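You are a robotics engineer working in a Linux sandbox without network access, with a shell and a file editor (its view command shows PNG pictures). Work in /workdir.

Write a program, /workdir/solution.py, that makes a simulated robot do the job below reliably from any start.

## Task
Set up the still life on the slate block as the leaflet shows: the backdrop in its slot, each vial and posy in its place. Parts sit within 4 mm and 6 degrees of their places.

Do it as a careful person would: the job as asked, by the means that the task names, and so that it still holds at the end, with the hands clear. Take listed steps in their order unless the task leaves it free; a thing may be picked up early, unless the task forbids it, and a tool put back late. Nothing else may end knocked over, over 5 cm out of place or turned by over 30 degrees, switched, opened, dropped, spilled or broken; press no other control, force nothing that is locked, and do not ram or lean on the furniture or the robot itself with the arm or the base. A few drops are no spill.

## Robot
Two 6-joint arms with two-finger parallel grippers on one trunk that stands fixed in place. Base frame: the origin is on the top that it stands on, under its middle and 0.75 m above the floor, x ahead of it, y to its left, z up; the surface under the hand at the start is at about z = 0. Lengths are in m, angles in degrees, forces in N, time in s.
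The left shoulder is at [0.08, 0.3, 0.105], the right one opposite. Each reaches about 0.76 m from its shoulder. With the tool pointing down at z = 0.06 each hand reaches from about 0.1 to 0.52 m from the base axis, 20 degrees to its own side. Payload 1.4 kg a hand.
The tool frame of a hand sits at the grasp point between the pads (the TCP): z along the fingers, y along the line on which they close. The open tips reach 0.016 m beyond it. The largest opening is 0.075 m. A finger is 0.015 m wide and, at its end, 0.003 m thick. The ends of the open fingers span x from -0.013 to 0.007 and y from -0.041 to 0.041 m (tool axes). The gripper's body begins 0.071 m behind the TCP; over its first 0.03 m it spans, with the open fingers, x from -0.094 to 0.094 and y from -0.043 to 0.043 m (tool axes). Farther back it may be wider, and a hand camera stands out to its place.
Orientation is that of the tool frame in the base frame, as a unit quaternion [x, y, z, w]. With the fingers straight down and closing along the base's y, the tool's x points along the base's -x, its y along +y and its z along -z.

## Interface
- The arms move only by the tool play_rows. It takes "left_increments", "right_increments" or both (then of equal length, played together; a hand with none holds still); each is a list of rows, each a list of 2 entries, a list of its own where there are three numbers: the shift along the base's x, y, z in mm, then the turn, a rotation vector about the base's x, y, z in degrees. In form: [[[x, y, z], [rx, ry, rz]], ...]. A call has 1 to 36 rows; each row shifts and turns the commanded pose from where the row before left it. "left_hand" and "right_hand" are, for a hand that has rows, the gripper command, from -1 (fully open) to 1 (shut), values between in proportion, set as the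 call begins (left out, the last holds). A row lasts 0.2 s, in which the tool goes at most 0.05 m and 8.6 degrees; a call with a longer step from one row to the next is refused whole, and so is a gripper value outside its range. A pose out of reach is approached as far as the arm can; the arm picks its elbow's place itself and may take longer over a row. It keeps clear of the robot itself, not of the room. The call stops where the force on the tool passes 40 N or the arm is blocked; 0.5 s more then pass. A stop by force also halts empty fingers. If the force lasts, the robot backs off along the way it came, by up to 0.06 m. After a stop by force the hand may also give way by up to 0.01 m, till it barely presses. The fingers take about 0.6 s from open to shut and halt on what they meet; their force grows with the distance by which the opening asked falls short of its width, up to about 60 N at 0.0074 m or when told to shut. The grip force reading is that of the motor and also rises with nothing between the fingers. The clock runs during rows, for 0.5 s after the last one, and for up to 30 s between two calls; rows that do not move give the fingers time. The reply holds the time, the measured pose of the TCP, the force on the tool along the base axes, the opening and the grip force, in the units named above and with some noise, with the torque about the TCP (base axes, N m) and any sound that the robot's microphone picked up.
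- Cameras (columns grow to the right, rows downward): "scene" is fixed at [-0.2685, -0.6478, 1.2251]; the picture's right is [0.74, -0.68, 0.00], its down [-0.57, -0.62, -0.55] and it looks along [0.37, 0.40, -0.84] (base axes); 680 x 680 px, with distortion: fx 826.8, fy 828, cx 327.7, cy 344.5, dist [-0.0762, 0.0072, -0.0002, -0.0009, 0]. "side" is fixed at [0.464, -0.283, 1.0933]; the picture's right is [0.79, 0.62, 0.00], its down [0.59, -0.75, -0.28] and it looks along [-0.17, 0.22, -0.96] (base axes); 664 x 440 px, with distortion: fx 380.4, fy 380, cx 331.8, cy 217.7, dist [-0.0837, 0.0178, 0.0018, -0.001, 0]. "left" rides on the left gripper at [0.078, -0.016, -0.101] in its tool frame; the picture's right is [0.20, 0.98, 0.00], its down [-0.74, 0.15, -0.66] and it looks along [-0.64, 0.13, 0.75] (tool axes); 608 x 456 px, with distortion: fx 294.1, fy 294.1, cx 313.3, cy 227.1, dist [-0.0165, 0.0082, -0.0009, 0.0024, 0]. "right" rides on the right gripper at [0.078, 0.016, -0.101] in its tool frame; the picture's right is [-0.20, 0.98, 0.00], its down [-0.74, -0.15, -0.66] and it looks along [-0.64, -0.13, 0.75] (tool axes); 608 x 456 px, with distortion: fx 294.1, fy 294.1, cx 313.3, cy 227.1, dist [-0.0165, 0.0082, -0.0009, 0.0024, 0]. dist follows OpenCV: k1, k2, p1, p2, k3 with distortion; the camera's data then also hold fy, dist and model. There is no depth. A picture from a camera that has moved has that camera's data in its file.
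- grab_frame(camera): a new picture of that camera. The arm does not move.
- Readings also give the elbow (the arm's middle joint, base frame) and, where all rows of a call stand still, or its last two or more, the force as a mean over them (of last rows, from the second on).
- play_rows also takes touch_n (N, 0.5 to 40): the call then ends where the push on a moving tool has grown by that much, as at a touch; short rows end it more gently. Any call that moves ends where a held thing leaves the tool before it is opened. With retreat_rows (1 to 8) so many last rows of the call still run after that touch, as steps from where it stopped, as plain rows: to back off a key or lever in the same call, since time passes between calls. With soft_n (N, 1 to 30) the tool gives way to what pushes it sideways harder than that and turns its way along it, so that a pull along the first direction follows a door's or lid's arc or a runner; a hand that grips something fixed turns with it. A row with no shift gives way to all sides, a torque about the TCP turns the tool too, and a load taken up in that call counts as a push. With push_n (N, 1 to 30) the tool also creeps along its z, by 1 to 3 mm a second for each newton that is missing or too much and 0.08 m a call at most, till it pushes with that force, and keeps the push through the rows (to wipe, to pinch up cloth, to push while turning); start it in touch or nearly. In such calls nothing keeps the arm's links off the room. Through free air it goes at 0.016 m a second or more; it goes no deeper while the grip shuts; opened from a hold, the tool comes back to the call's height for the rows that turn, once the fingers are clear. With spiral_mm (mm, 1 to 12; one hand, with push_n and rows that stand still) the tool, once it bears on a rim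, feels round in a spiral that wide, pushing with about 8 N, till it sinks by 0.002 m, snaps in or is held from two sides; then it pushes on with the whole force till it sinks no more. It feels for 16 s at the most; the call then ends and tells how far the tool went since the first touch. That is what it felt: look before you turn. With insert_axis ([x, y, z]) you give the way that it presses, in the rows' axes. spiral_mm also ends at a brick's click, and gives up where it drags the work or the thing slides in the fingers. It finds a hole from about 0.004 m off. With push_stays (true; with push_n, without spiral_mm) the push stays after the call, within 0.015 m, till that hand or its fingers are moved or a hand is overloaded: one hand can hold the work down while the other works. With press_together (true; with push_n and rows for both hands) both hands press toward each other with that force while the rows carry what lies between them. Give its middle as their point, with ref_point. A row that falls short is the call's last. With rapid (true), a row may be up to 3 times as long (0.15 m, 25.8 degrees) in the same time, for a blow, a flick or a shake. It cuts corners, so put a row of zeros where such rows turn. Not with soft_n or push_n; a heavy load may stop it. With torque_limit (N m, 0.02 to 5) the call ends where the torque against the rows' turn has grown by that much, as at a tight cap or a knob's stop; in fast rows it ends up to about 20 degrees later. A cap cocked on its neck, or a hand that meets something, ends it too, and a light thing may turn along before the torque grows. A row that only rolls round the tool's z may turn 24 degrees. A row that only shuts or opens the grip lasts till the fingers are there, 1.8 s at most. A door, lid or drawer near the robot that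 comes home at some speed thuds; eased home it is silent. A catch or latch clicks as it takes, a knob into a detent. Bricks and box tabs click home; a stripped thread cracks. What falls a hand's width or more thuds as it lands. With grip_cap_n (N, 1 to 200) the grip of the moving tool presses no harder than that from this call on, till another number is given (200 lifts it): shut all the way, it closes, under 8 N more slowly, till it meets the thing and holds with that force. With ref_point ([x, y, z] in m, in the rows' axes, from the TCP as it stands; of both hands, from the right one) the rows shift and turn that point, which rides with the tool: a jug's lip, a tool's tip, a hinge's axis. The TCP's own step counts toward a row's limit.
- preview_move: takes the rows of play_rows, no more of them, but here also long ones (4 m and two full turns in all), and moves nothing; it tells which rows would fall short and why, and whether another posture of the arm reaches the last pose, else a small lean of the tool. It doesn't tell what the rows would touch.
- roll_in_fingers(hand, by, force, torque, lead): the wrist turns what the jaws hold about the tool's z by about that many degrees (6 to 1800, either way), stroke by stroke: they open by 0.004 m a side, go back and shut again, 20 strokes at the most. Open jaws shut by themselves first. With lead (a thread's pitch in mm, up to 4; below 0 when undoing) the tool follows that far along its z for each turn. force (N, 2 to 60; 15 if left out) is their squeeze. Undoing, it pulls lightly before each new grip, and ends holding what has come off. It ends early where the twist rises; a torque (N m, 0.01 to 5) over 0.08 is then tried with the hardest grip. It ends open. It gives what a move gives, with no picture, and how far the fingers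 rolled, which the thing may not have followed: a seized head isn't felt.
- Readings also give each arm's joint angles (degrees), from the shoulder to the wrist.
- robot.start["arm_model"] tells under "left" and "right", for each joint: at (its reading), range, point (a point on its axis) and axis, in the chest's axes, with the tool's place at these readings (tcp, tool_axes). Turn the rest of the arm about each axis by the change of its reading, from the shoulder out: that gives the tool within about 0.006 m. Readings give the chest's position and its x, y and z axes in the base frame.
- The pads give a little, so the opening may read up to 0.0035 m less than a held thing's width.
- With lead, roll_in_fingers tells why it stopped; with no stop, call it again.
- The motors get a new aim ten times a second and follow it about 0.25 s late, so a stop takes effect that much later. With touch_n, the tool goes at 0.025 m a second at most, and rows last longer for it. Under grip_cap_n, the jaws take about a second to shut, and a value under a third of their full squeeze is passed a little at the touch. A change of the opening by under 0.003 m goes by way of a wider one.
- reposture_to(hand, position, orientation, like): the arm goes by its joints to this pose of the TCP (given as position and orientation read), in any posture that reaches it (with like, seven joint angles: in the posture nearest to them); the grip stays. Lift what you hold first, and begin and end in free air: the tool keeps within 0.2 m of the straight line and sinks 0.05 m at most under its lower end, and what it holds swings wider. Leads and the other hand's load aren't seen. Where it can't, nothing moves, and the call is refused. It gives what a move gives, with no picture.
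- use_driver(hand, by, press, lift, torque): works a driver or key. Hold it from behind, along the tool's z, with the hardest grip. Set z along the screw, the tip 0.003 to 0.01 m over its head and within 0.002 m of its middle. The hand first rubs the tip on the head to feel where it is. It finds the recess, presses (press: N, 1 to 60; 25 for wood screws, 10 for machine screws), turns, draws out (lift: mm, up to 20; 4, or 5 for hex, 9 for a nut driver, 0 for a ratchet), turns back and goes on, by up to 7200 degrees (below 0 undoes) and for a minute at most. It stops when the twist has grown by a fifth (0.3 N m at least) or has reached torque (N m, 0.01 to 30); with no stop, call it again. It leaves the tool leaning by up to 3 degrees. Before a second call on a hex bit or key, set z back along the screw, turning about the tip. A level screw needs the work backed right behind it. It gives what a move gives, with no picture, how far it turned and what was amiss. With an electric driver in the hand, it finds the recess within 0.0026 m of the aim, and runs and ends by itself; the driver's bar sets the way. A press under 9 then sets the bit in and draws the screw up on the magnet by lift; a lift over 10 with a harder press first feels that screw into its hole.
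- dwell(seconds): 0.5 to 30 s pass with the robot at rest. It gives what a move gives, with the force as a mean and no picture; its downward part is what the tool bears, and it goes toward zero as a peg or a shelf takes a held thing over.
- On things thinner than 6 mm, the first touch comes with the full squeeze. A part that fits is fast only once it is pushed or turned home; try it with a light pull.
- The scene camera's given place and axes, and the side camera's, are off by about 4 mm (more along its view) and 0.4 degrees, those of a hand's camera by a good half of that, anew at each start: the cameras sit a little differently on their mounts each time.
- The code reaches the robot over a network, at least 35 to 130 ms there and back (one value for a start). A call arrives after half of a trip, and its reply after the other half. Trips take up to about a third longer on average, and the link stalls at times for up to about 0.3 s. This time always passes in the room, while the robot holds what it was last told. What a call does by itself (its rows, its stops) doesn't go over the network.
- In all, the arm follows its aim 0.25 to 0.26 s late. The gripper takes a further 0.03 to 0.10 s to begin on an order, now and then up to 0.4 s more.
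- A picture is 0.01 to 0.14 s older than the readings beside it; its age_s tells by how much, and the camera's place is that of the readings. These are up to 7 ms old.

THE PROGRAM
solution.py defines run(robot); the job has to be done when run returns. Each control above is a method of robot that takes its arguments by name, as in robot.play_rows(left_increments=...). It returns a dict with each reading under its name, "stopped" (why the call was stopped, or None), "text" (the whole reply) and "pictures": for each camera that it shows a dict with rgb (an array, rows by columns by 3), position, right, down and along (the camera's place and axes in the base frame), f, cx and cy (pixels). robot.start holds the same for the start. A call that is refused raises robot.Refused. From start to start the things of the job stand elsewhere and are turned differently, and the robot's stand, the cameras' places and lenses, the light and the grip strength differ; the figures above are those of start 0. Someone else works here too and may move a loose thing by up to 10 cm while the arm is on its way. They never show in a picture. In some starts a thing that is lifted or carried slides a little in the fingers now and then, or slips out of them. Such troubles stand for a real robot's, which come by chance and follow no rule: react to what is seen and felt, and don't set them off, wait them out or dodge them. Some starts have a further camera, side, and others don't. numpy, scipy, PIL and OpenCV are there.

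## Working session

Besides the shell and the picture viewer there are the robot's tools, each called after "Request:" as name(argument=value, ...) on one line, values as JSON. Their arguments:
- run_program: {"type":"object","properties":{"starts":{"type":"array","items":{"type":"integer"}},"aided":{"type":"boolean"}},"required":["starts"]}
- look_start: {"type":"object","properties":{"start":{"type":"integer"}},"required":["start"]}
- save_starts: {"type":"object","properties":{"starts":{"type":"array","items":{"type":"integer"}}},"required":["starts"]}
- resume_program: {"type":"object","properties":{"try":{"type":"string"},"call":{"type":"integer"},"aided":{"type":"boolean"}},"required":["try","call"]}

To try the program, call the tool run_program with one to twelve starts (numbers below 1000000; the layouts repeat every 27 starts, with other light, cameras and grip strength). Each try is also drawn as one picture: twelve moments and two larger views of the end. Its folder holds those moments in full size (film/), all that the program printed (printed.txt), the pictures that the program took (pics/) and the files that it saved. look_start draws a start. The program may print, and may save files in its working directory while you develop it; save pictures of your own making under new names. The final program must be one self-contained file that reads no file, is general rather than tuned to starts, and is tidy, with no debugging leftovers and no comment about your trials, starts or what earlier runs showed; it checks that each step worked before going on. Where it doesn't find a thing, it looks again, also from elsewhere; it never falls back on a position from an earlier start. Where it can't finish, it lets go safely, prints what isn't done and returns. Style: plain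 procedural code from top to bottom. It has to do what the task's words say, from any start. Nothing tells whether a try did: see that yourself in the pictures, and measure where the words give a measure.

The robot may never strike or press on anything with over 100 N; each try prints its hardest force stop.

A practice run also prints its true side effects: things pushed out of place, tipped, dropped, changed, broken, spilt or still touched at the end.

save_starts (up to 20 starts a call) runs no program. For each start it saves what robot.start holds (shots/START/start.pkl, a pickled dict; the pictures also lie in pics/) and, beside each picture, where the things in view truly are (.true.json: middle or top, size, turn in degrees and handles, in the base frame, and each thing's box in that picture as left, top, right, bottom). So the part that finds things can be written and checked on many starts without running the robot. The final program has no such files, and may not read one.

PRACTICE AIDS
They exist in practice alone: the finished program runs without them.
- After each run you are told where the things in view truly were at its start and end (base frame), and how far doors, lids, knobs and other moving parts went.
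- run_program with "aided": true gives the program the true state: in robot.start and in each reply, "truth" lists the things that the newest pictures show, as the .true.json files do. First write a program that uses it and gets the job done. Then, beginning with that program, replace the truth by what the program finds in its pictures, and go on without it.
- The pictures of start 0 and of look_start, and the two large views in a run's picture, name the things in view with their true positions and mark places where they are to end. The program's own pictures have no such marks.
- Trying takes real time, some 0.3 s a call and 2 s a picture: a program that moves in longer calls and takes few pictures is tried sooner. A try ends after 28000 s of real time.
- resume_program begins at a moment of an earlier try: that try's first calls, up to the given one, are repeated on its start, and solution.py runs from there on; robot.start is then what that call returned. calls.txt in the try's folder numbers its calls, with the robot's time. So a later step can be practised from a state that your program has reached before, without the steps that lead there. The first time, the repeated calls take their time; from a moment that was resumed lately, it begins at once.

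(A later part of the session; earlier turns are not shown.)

View /workdir/tmp/m.png

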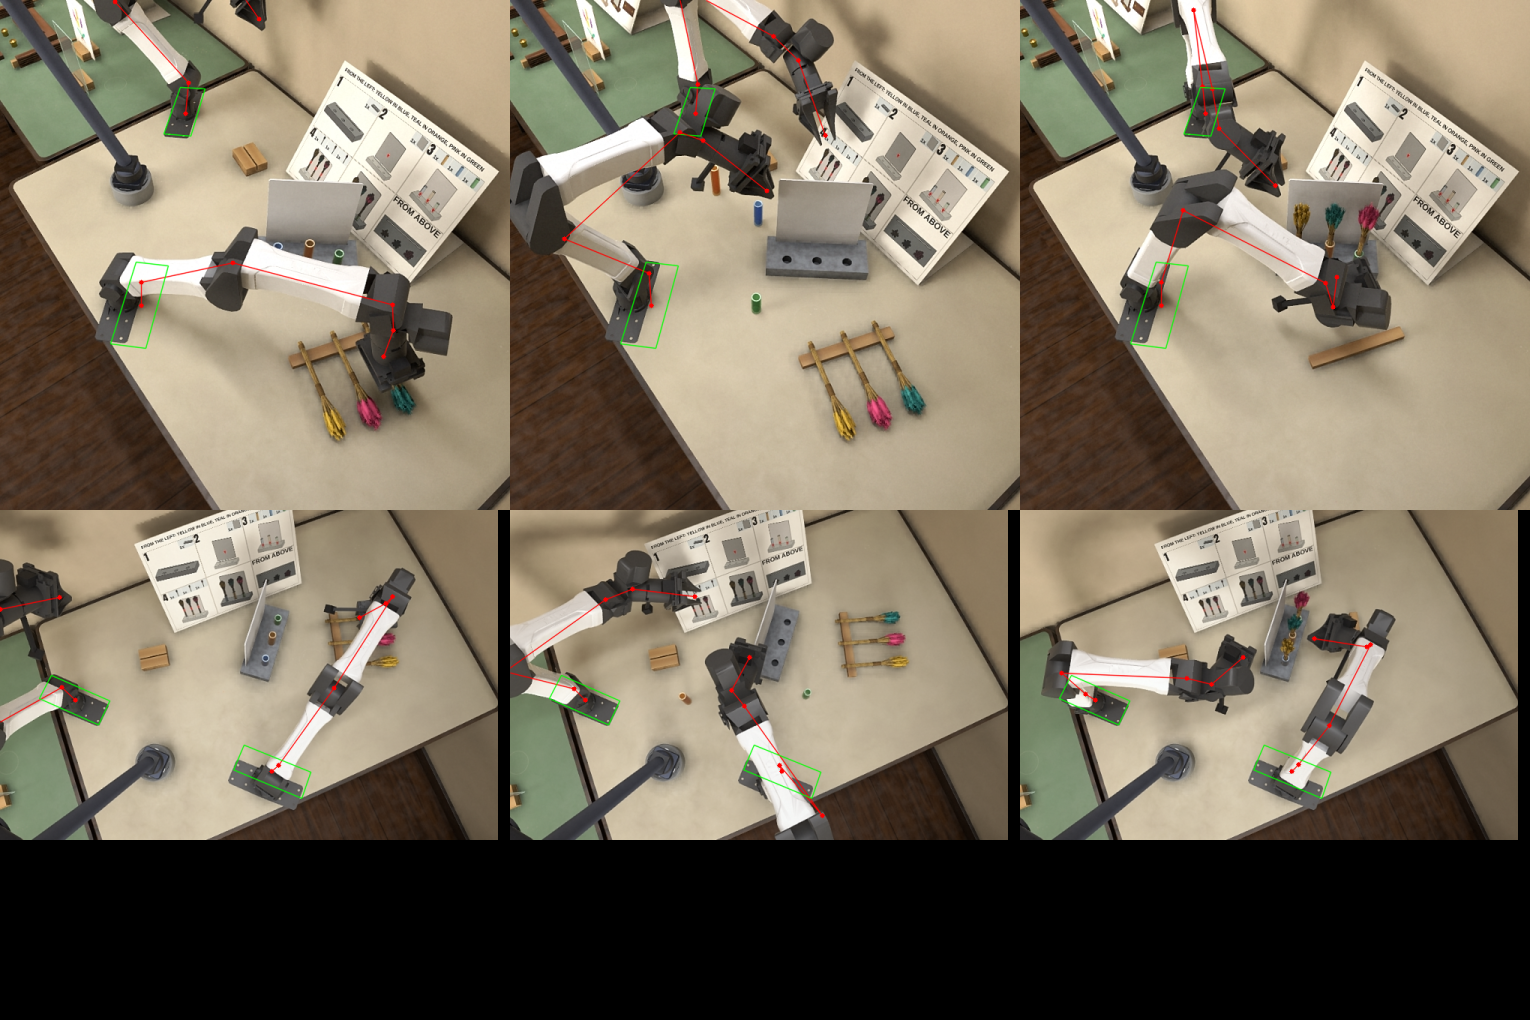

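```bash
cd /workdir && diff -rq src tmp/src_030; wc -l src/*.py && cat src/h_hand.py
```

```text
   143 src/a_kin.py
    40 src/b_cam.py
   187 src/c_room.py
   447 src/d_see.py
   287 src/e_plan.py
   241 src/f_move.py
   407 src/g_map.py
   459 src/h_hand.py
   174 src/i_run.py
  2385 total
from g_map import *
# ---------------------------------------------------------------- taking, passing and setting down

# How a part may lie off its grip, in the tool's axes: held firmly, after a little slide, and after a long one.
FIRM_DOUBT = np.array([0.0015, 0.001, 0.0015, 0.012, 0.018, 0.012])
SLID_DOUBTS = ((0.008, 0.001, 0.008, 0.012, 0.1, 0.012), (0.02, 0.0015, 0.02, 0.015, 0.25, 0.015))
SQUEEZE = {"board": 200, "vial": 200, "posy": 12}
SEATED_HEIGHT = {"board": (-0.003, 0.0055), "vial": (-0.004, 0.007), "posy": (-0.009, 0.011)}
WELL_PLACED = {"board": (0.003, 0.0018, 0.004), "vial": (0.003, 0.003, 0.004), "posy": (0.003, 0.003, 0.01)}
MOST_BALANCINGS = 8


def squared(grip):
    """The grip as the shut fingers make it: the part midway between them and square to them."""
    grip = flat_frame(0, 0, np.pi / 2 - yaw_of(grip[:3, 1])) @ grip
    return frame(about(1, -np.arctan2(grip[0, 2], -grip[2, 2])) @ np.diag([-1.0, 1, -1]), grip[:3, 3] * [1, 0, 1])


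def exit_of(choice):
    """The move, in the tool's frame, that frees the open fingers."""
    return inverse(choice["parts"][0] @ choice["grip"]) @ choice["away"]


def barely_held(job, hand):
    """Whether a posy has slipped to the very edge of the pads."""
    return hand in job["held"] and job["held"][hand][0] in POSIES and job["width"][hand] < 0.0035


def approach(job, hand, pose):
    """Brings the tool to a pose, looking shortly before it whether all things are still where they were."""
    goal, room = joints_for(hand, pose)
    check(room > -0.02, f"the {hand} arm doesn't reach that far")
    postures = clear_way(job, hand, goal, 0.035)
    far = postures[np.linalg.norm((tool_pose(hand, postures) - pose)[:, :3, 3], axis=1) > 0.075]
    if len(far):
        travel(job, hand, far[-1])
        check(not barely_held(job, hand), f"the {hand} hand has nearly lost its hold")
        glance(job, [hand] + job["fixed"])
    travel(job, hand, goal)


def shut(job, hand, name):
    set_fingers(job, hand, THICKNESS[kind_of(name)] + 0.005, 1)
    set_fingers(job, hand, 0.0, 4, grip_cap_n=SQUEEZE[kind_of(name)])
    if job["width"][hand] > THICKNESS[kind_of(name)]:
        set_fingers(job, hand, 0.0, 4)


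def reach_and_grip(job, name, choice):
    hand, planned = choice["hand"], job["world"][name]
    set_fingers(job, hand, OPENING[kind_of(name)], 1)
    approach(job, hand, choice["away"])
    glance(job, [hand] + job["fixed"])
    change = job["world"][name] @ inverse(planned)
    target = change @ choice["parts"][0] @ choice["grip"]
    if np.linalg.norm((tool_of(job, hand) - change @ choice["away"])[:3, 3]) > 0.004:
        settle(job, hand, change @ choice["away"], 0.003)
    job["exit"][hand] = OPENING[kind_of(name)], exit_of(choice)
    check(not glide(job, hand, target), f"the {hand} hand was stopped on its way to the {title_of(name)}")
    settle(job, hand, target, 0.002, 1.2)
    check(np.linalg.norm((tool_of(job, hand) - target)[:3, 3]) < 0.008, f"the {hand} hand doesn't get to the {title_of(name)}")
    shut(job, hand, name)
    log("  gripped", name, "change", mm(target, choice["parts"][0] @ choice["grip"]), "width", job["width"][hand], "miss", mm(tool_of(job, hand), target))  # DEV
    job["held"][hand] = name, squared(inverse(job["world"][name]) @ tool_of(job, hand))
    job["done"].discard(name)
    job["grip known"], job["grip shown"] = name not in POSIES, False
    carry_along(job, hand)


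def release(job, hand, leave):
    kind = kind_of(job["held"].pop(hand)[0])
    job["exit"][hand] = LETTING_GO[kind], leave
    set_fingers(job, hand, THICKNESS[kind] + 0.003, 15 if kind == "posy" else 5)
    set_fingers(job, hand, LETTING_GO[kind], 4)


def withdraw(job, hand):
    check(not glide(job, hand, tool_of(job, hand) @ job["exit"][hand][1]), f"the {hand} hand was stopped as it withdrew")
    del job["exit"][hand]


def measure_grip(job, hand, wanted):
    """Sees how the part now lies in the fingers; it counts as held firmly unless the pictures tell against that."""
    name, grip = job["held"][hand]
    for doubt in SLID_DOUBTS:
        expect(job, name, tool_of(job, hand) @ inverse(squared(grip)), doubt, squared(grip))
        verdict = inspect(job, name, 0 * UP, wanted)
        blur = np.sqrt(np.diag(job["spread"])[job["spots"][name]["index"]])
        log("  measured", name, verdict, "in tool", job["value"][job["spots"][name]["index"]] * MM, "sd", blur * MM, "firm" if within(job, name, FIRM_DOUBT) else "SLID", "true err", true_error(job, name))  # DEV
        if verdict > 0:
            firm, sharp = within(job, name, FIRM_DOUBT), blur[4] < 0.025 if name in POSIES else blur[:3].max() < 0.002
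            job["grip known"] = sharp or (firm and job["grip known"])
            if firm or (name == "board" and job["grip shown"] and not sharp):
                narrow(job, name, FIRM_DOUBT)
                log("    firm", job["value"][job["spots"][name]["index"]] * MM, "true err", true_error(job, name))  # DEV
            job["held"][hand] = name, inverse(job["world"][name]) @ tool_of(job, hand)
            return verdict
    carry_along(job, hand)
    return verdict


def watch(job, hand):
    along_pads = tool_of(job, hand)[:3, 0:3:2]
    view_closely(job, job["held"][hand][0], along_pads @ along_pads.T)


def hold_out(job, hand):
    """Brings a held part out into the open."""
    name, grip = job["held"][hand]
    park(job, OTHER[hand])
    yaw, lean = RANDOM.uniform(-1, 1, (2, 4000)) * [[np.pi], [0.6]]
    poses = frame(about(2, yaw) @ about(1, lean), RANDOM.uniform((0.15, -0.25, 0.06), (0.5, 0.25, 0.3), (4000, 3)))
    q, room = joints_for(hand, poses @ grip)
    q, poses = q[room > 0.08], poses[room > 0.08]
    if len(q):
        gaps = clearance(hand, q, obstacles_for(job, hand, [name], 0.035), job["width"][hand], load_of(name, grip), 0.07)
        if gaps.max() > 0.03:
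            travel(job, hand, q[np.argmax(gaps - 0.08 * abs(poses[:, 1, 3]))])


def show(job, hand):
    """Shows a held part to the other hand's camera, to see how it lies in the fingers."""
    hold_out(job, hand)
    watch(job, hand)
    job["grip shown"] = False
    if (measure_grip(job, hand, 0.0015) < 0 or barely_held(job, hand)) and job["held"][hand][0] != "board":
        lay_aside(job, hand)
    job["grip shown"] = True


def lay_aside(job, hand):
    """Lets a part go as low as can be over a free spot, however it lies in the fingers; it has to be found anew."""
    name, grip = job["held"][hand]
    yaw, lean, roll = RANDOM.uniform(-1, 1, (3, 12000)) * [[np.pi], [1.3], [np.pi if name == "board" else 0.4]]
    tools = frame(about(2, yaw) @ about(1, np.pi + lean) @ about(2, roll), RANDOM.uniform((0.1, -0.5, 0), (0.5, 0.3, 0), (12000, 3)))
    load, leave = np.vstack([load_of(name, grip), (0, 0, 0, 0.02)]), frame(position=-0.08 * UP)
    tools = shifted(tools, np.outer(0.006 - (tools[:, 2, :3] @ load[:, :3].T - load[:, 3]).min(1), UP))
    room = room_score(hand, *joints_for(hand, np.stack([tools, tools @ leave])), obstacles_for(job, hand, [name]), 0.03)
    check(room.max() > TIGHT, f"there is no room to lay the {title_of(name)} down")
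    parts = tools[room > TIGHT] @ inverse(grip)
    part = parts[np.argmax(np.minimum(elbow_room(job, name, parts), 0.08) - parts[:, 2] @ np.r_[middle_of(name), 1])]
    log("LAY ASIDE", name, part[:3, 3] * 1000, part[:3, 2])  # DEV
    travel(job, hand, joints_for(hand, part @ grip @ leave)[0])
    set_fingers(job, hand, 0.0, grip_cap_n=SQUEEZE[kind_of(name)] / 2)
    glide(job, hand, part @ grip, 0.005)
    release(job, hand, leave)
    withdraw(job, hand)


def hand_over(job, giver):
    name, grip = job["held"][giver]
    plan = plan_handover(job, giver, name, squared(grip))
    log("HANDOVER", round(plan["score"], 3), gs(plan.get("grip", grip)))  # DEV
    check(plan["score"] > TIGHT, f"the {name} can't be passed to the other hand")
    travel(job, giver, joints_for(giver, plan["parts"][0] @ grip)[0])
    check(measure_grip(job, giver, 0.004) > 0, f"the {name} isn't seen in the {giver} hand")
    change = job["world"][name] @ inverse(plan["parts"][0])
    reach_and_grip(job, name, dict(plan, parts=change @ plan["parts"], away=change @ plan["away"]))
    release(job, giver, inverse(grip) @ shifted(grip, plan["leave"]))
    withdraw(job, giver)
    park(job, giver)


def put_down(job, hand, pose):
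    name, grip = job["held"][hand]
    choice = rate(job, hand, name, pose, grip[None])[0]
    check(choice["score"] > 0, f"the {title_of(name)} can't be put down there")
    approach(job, hand, choice["parts"][1] @ grip)
    measure_grip(job, hand, 0.004)
    grip = job["held"][hand][1]
    poses = np.array([*choice["parts"] @ grip, choice["parts"][0] @ grip @ exit_of(choice)])
    check(joints_for(hand, poses)[1].min() > -0.01, f"the {title_of(name)} has slid too far in the fingers")
    settle(job, hand, shifted(choice["parts"][0], (0.026 if name == "board" else 0.012) * UP) @ grip, 0.003)
    glide(job, hand, shifted(choice["parts"][0], -0.001 * UP) @ grip, 0.003)
    log("  down", mm(job["world"][name], choice["parts"][0]), "true err", true_error(job, name))  # DEV
    release(job, hand, exit_of(choice))
    withdraw(job, hand)
    expect(job, name, pose)
    confirm(job, name)


def confirm(job, name):
    """Looks closely whether a loose thing is where it is taken to be; if not, it counts as lost."""
    if name in job["spots"] and inspect(job, name, middle_of(name), 0.002) < 1:
        del job["spots"][name]
        check(False, f"the {title_of(name)} isn't seen where it should be")
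    if name in VIALS and name in job["spots"] and not stands(job["world"][name]):
        tell_ends(job, name)
    log("  confirmed", name, "true err", true_error(job, name))  # DEV


def tell_ends(job, name):
    """Looks along a fallen vial, to see which of its ends is the mouth."""
    vote = 0
    for _ in range(5):
        axis = job["world"][name][:3, 2]
        cameras = view_closely(job, name, np.eye(3) - np.outer(axis, axis)) + job["fixed"]
        glance(job, cameras, name)
        pose, blockers = job["world"][name], blockers_for(job, [name])
        vote += sum(mouth_vote(view, name, pose, blockers) - mouth_vote(view, name, end_for_end(name, pose), blockers)
                    for view in job["views"][-len(cameras):])
        log("  ENDS", name, vote, [(view["name"], round(mouth_vote(view, name, pose, blockers), 1), round(mouth_vote(view, name, end_for_end(name, pose), blockers), 1)) for view in job["views"][-len(cameras):]])  # DEV
        if vote < -6:
            expect(job, name, end_for_end(name, pose))
            vote = 0
        if vote > 12:
            break


# ---------------------------------------------------------------- setting a part in

# A part enters its opening edge first. An entry holds the opening's pose, that edge in the part's frame, and axes
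# whose x and y point toward it. A step holds its rows; the edge's offset from the opening (x, y, z in mm); the part's
# lean toward x and y (degrees); and the push on the edge (x, y, z in N).

def course(job, hand, entry, steps):
    """Row by row through the steps: the tool's poses, the leading edge's places and the pushes on it."""
    mouth, edge, axes = entry
    steps = np.array(steps, float)
    rows = np.array([np.interp(np.arange(1, steps[:, 0].sum() + 1), steps[:, 0].cumsum(), column) for column in steps.T[1:]]).T
    edges = mouth @ frame(turn(np.cross(UP, np.radians(rows[:, 3:6]) * [1, 1, 0] @ axes)), edge + 0.001 * rows[:, :3] @ axes)
    return edges @ frame(position=-edge) @ job["held"][hand][1], edges[:, :3, 3], rows[:, 5:] @ axes @ mouth[:3, :3].T


def lead(job, hand, entry, steps):
    """Bears the held part through the steps, and tells the offset at which its leading edge ends."""
    mouth, edge, axes = entry
    bear(job, hand, *course(job, hand, entry, steps))
    offset = 1000 * axes @ (apply(inverse(mouth) @ job["world"][job["held"][hand][0]], edge) - edge)
    DEV.setdefault("led", []).append(offset.round(1))  # DEV
    return offset


def poise(job, hand, mouth, start, leans):
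    """Holds the part just over its opening, by an entry and one of the leans that leave the arm room."""
    name, options = job["held"][hand][0], []
    obstacles = obstacles_for(job, hand, [name])
    for lean in 8 * leans:
        if name == "board":
            axes = np.diag([*RANDOM.choice((-1, 1), 2), 1.0])
            entry = mouth, np.array([BOARD_HALF, BOARD_THICK / 2, 0]) @ axes, axes
        else:
            axes = about(2, RANDOM.uniform(0, 2 * np.pi))
            entry = mouth, THICKNESS[kind_of(name)] / 2 * axes[0], axes
        poses, edges, _ = course(job, hand, entry, [(1, *start, *lean, 0, 0, 0), (1, 0, 0, -8, *lean, 0, 0, 0)])
        room = room_score(hand, *joints_for(hand, poses), obstacles, job["width"][hand])
        options.append((min(room, 0.008) * (1 - 0.15 * leans.index(lean)), entry, lean, poses[0], edges[0]))
    room, entry, lean, pose, edge = max(options, key=lambda option: option[0])
    check(room > 0, f"there is no room to offer the {title_of(name)} to its place")
    glide(job, hand, pose)
    settle(job, hand, pose, 0.002, 1.2, apply(inverse(pose), edge))
    DEV["led"] = [lean, np.sign(apply(job["held"][hand][1], (-.044, 0, -.166))[0] * entry[1][0]), (1000 * entry[2] @ (apply(inverse(mouth) @ job["world"][name], entry[1]) - entry[1])).round(1)]  # DEV
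    return entry, lean


def rubbing(depth, lean, down, around):
    """Steps that press the edge down and push it round in a growing spiral."""
    return [(1, 0, 0, -depth, *lean, *around * (0.3 + 0.03 * k) * (about(2, k * np.pi / 4)[:2, 0] + [lean[0] / 30, 0]), -down)
            for k in range(24)]


def offer_board(job, hand, mouth):
    """Lands a corner beside the slot, creeps it in, slides it to the slot's end and levels the board."""
    entry, lean = poise(job, hand, mouth, (-6, -2, 5), [(4, 9), (4, 6), (4, 2), (2.5, 2)])
    offset = lead(job, hand, entry, [(0, -6, -2, 5, *lean, 0, 0, 0), (4, -6, -2, -1, *lean, 0, 0, 0), (4, -6, -2, -3, *lean, 0, 0, -1.5)])
    for push in (0.5, 1, 1.5, 2.1, 2.8):
        if offset[2] > -3.5 and offset[1] < 4:
            offset = lead(job, hand, entry, [(0, -6, 0, -3, *lean, 0, 0, -1.5), (3, -6, 0, -3, *lean, 0, push, -1.5),
                                             (3, -6, 0, -3, *lean, 0, push, -1.5), (2, -6, 0, -4, *lean, 0, 0, -1.5),
                                             (4, -6, 0, -4, *lean, 0, 0, -1.5)])
    tilted = lean[0], 0
    offset = lead(job, hand, entry, [(0, -6, 0, -4, *lean, 0, 0, -1.5), (7, -6, 0, -7, *tilted, 0, 0, -1.2), (3, -5, 0, -8, *tilted, 0, 0, -0.8)])
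    if offset[2] < -3.5 and abs(offset[1]) < 6:
        lead(job, hand, entry, [(0, -5, 0, -8, *tilted, 0, 0, -0.6), (7, 3, 0, -9, *tilted, 0.6, 0, -0.4),
                                (10, 2, 0, -10, 1, 0, 0.6, 0, 0), (5, 1, 0, -14, 0, 0, 0.3, 0, 0), (3, 0, 0, -14, 0, 0, 0, 0, 0)])


def offer_vial(job, hand, mouth):
    """Dips the foot's edge into the hole, rubs till it is centred and rights the vial."""
    entry, lean = poise(job, hand, mouth, (-1.2, 0, 5), [(8, 0), (5, 0), (1, 0)])
    offset = lead(job, hand, entry, [(0, -1.2, 0, 5, *lean, 0, 0, 0), (4, -1.2, 0, -1, *lean, 0, 0, 0), (4, -1.2, 0, -3, *lean, 0, 0, -2.6)])
    if offset[2] > -6:
        lead(job, hand, entry, rubbing(3, lean, 2.6, 1.9))
    offset = lead(job, hand, entry, [(0, 0, 0, -3, *lean, 0.7, 0, -2.6), (10, 0, 0, -8, 0, 0, 0.7, 0, -2.6), (3, 0, 0, -12, 0, 0, 0, 0, -1)])
    if offset[2] > -8:
        lead(job, hand, entry, rubbing(5, (0, 0), 2.6, 2.2) + [(4, 0, 0, -12, 0, 0, 0, 0, -1)])


def offer_posy(job, hand, mouth):
    """Lowers the stem's end lightly into the vial, feeling round for the mouth if it lands on the rim."""
    entry, lean = poise(job, hand, mouth, (0, 0, 6), [(4, 0), (2, 0), (0, 0)])
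    offset = lead(job, hand, entry, [(0, 0, 0, 6, *lean, 0, 0, 0), (5, 0, 0, -1, *lean, 0, 0, 0), (6, 1, 0, -5, *lean, 0, 0, -0.4)])
    if offset[2] > -4:
        lead(job, hand, entry, rubbing(3, lean, 0.8, 0.6))
    lead(job, hand, entry, [(0, 1, 0, -5, *lean, 0, 0, -0.4), (9, 0, 0, -12, 0, 0, 0, 0, 0), (3, 0, 0, -12, 0, 0, 0, 0, 0)])


def entered(job, name, mouth):
    foot = apply(inverse(mouth), job["world"][name][:3, 3])
    return foot[2] < -0.0065 and np.hypot(*foot[:2]) < 0.007


def lower(job, hand, poses, leave):
    """Lowers a part that has entered its opening through these poses, and lets it go at rest."""
    name, grip = job["held"][hand]
    steps, end = [job["world"][name], *poses], poses[-1]
    line = np.concatenate([blend(a, b, int(np.linalg.norm((a - b)[:3, 3]) / 0.003) + 2) for a, b in zip(steps, steps[1:])] + [[end] * 4])
    bear(job, hand, line @ grip, line[:, :3, 3], -UP * (name not in POSIES))
    if name not in POSIES and job["world"][name][2, 3] > end[2, 3] + 0.003:
        lead(job, hand, (end, 0 * UP, np.eye(3)), rubbing(0, (0, 0), 2.5, 1)[8:] + [(4, 0, 0, 0, 0, 0, 0, 0, -1)])
    log("  deep", (six_of(inverse(end) @ job["world"][name]) * MM).round(1))  # DEV
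    least, most = SEATED_HEIGHT[kind_of(name)]
    check(least * (1 + job["grip shown"]) < job["world"][name][2, 3] - end[2, 3] < most,
          f"the {title_of(name)} doesn't come to rest on its seat")
    if name == "board":
        balance(job, hand, end, leave)
    else:
        settle(job, hand, end @ grip, 0.01, 1.1)
        log("  rest", (six_of(inverse(end) @ job["world"][name]) * MM).round(1), "true off", true_offset(name))  # DEV
        release(job, hand, leave)
    withdraw(job, hand)
    review(job, name)


def balance(job, hand, end, leave):
    """Opens the fingers softly round the seated board, and grips it anew for as long as it topples against the slot's side."""
    name, grip = job["held"][hand]
    for again in range(MOST_BALANCINGS):
        if again:
            settle(job, hand, end @ grip, 0.01, 1.1)
            shut(job, hand, name)
            job["held"][hand] = name, shifted(grip, (inverse(end) @ tool_of(job, hand) - grip)[:3, 3] * [1, 0, 1])
        settle(job, hand, shifted(end, 0.0015 * UP) @ job["held"][hand][1], 0.0015, 1.1)
        set_fingers(job, hand, 0.0, 3, grip_cap_n=4)
        release(job, hand, leave)
        expect(job, name, end, HOME_DOUBT[name])
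        verdicts = [look(job, camera)[name] for camera in job["fixed"] + [hand]]
        del job["spots"][name]
        log("  BALANCE", verdicts, (1000 * off_place(job, name) @ job["world"]["block"][:3, :3]).round(1), "true", true_offset(name))  # DEV
        if sum(verdicts) > 0 and abs(off_place(job, name) @ end[:3, 1]) < 0.4 * BOARD_THICK:
            return


def set_in(job, hand, choice):
    """Sets the held part into its place, unless it lies so differently in the fingers that a new plan is needed."""
    name, grip = job["held"][hand]
    above = choice["parts"][-1]
    mouth = above @ frame(position=-HOVER * UP)
    higher = shifted(above, np.outer((0.022, 0.015, 0.008, 0), UP)) @ grip
    room = room_score(hand, *joints_for(hand, higher[None]), obstacles_for(job, hand, [name]), job["width"][hand])
    approach(job, hand, higher[np.minimum(room, 0.008).argmax()])
    watch(job, hand)
    for wanted in (0.0035, 0.0035, 0.002):
        known = measure_grip(job, hand, wanted) >= 0 and job["grip known"]
        save(job, name)  # DEV
        if barely_held(job, hand) or not (known or job["grip shown"]):
            return show(job, hand)
        if np.linalg.norm(six_of(inverse(grip) @ job["held"][hand][1]) * [1, 1, 1, 0.06, 0.06, 0.06]) > 0.008:
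            return None
        {"board": offer_board, "vial": offer_vial, "posy": offer_posy}[kind_of(name)](job, hand, mouth)
        log("OFFER", name, int(entered(job, name, mouth)), *DEV["led"], "true off", true_offset(name))  # DEV
        inside = entered(job, name, mouth)
        if inside and name in POSIES:  # it may as well have gone down beside the vial
            inside = measure_grip(job, hand, 0.01) >= 0 and entered(job, name, shifted(mouth, 0.003 * UP))
        if inside:
            return lower(job, hand, choice["parts"][-2::-1], exit_of(choice))
        rise(job, hand, above[2, 3] - job["world"][name][2, 3])
    return check(False, f"the {title_of(name)} doesn't go into its place")


def rise(job, hand, height):
    """Lifts a held part straight up, aiming higher for as long as the arm stays short and can reach farther."""
    name, goal = job["held"][hand][0], shifted(tool_of(job, hand), height * UP)
    aim = goal
    for _ in range(3):
        check(not glide(job, hand, aim, 0.005), f"the {title_of(name)} doesn't come free")
        short = goal[2, 3] - tool_of(job, hand)[2, 3]
        aim = shifted(aim, short * UP)
        if short < 0.005 or joints_for(hand, aim)[1] < 0:
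            break


def crookedness(job, name):
    """How far a part is off its place, where 1 is as far as it may be left."""
    return np.linalg.norm(off_place(job, name) @ job["world"]["block"][:3, :3] / WELL_PLACED[kind_of(name)])


def review(job, name):
    """Measures how a part stands in its place; it is done only if it is seen there."""
    job["done"].discard(name)
    expect(job, name, place_of(name, job["world"]["block"]), SEATED_DOUBT[kind_of(name)])
    try:
        verdict = inspect(job, name, middle_of(name), 0.001 if name in ("board", "pink") else 0.002)
        for _ in range(2):
            if 0.7 < crookedness(job, name) < 1.7:
                log("  doubtful", name, (1000 * off_place(job, name) @ job["world"]["block"][:3, :3]).round(1))  # DEV
                verdict += glance(job, view_closely(job, name, doubt_at(job, name, middle_of(name))), name)
        log("  wide", name, job["value"][job["spots"][name]["index"]] * MM, within(job, name, HOME_DOUBT[kind_of(name)]))  # DEV
        if within(job, name, HOME_DOUBT[kind_of(name)]):
            narrow(job, name, HOME_DOUBT[kind_of(name)])
    finally:
        del job["spots"][name]
    log("REVIEW", name, verdict, (1000 * off_place(job, name) @ job["world"]["block"][:3, :3]).round(1), "true", true_offset(name))  # DEV
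    check(verdict > 0, f"the {title_of(name)} isn't seen in its place")
    job["done"].add(name)


def upright(job, name, pose):
    """The pose in a part's place that is turned like this one."""
    place = place_of(name, job["world"]["block"])
    spin = yaw_of((inverse(place) @ pose)[:3, 0])
    return place @ flat_frame(0, 0, np.pi * round(spin / np.pi) if name == "board" else spin)


def straighten(job, name):
    """Grips a part that leans or stands high in its place, and sets it down again, upright."""
    grips, dislike = grips_of(name)
    halfway = blend(job["world"][name], upright(job, name, job["world"][name]), 2)[0]
    choices = [choice for hand in HANDS for choice in rate(parked(job), hand, name, halfway, grips)]
    room = [joints_for(choice["hand"], upright(job, name, choice["parts"][0]) @ choice["grip"] @ [np.eye(4), exit_of(choice)])[1].min()
            if choice["score"] > 0 else -1 for choice in choices]
    scores = np.minimum(scores_of(choices), TIGHT + 0.2 * np.array(room))
    merit = np.minimum(scores, ROOMY) + np.tile(0.03 * grips[:, 2, 3] - dislike, 2)
    needed = 0.005 if scores.max() > 0.005 or crookedness(job, name) < 1.2 else 0.001
    best = np.argmax((scores > needed) + merit * RANDOM.uniform(0.85, 1, len(merit)))
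    job["straightened"][name] += 1
    log("STRAIGHTEN", name, round(scores[best], 3), choices[best].get("hand"), gs(choices[best].get("grip", grips[0])))  # DEV
    if scores[best] > needed:
        hand = choices[best]["hand"]
        park(job, OTHER[hand])
        reach_and_grip(job, name, choices[best])
        lower(job, hand, [upright(job, name, job["world"][name])], exit_of(choices[best]))


def bring(job, name):
    """Brings a part to its place, or to where it can be taken by a better grip."""
    score, choice, spot = plan_transfer(parked(job), name)
    hand = next(iter(job["held"]), None) or choice.get("hand")
    if score <= 0 and job["held"] and name != "board":
        return lay_aside(job, hand)
    check(score > 0, f"no grip brings the {title_of(name)} to its place")
    log("PLAN", name, round(score, 3), hand, "held" if job["held"] else gs(choice["grip"]), None if spot is None else spot[:3, 3])  # DEV
    park(job, OTHER[hand])
    if not job["held"]:
        reach_and_grip(job, name, choice)
        if name == "board":
            job["world"]["holder"] = holder_of(job["world"][name])
        reachable = joints_for(hand, shifted(tool_of(job, hand), 0.045 * UP))[1] > 0
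        rise(job, hand, 0.045 if name == "board" and reachable else 0.03)
    if spot is not None:
        return put_down(job, hand, spot)
    for passes in range(4):
        choice = rate(parked(job), hand, name, place_of(name, job["world"]["block"]), job["held"][hand][1][None], True)[0]
        if choice["score"] > 0.4 * score or name != "board" or passes == 3:
            break
        hand_over(job, hand)
        hand = OTHER[hand]
    check(choice["score"] > 0, f"the {title_of(name)} can't be set in with this grip")
    return set_in(job, hand, choice)
```

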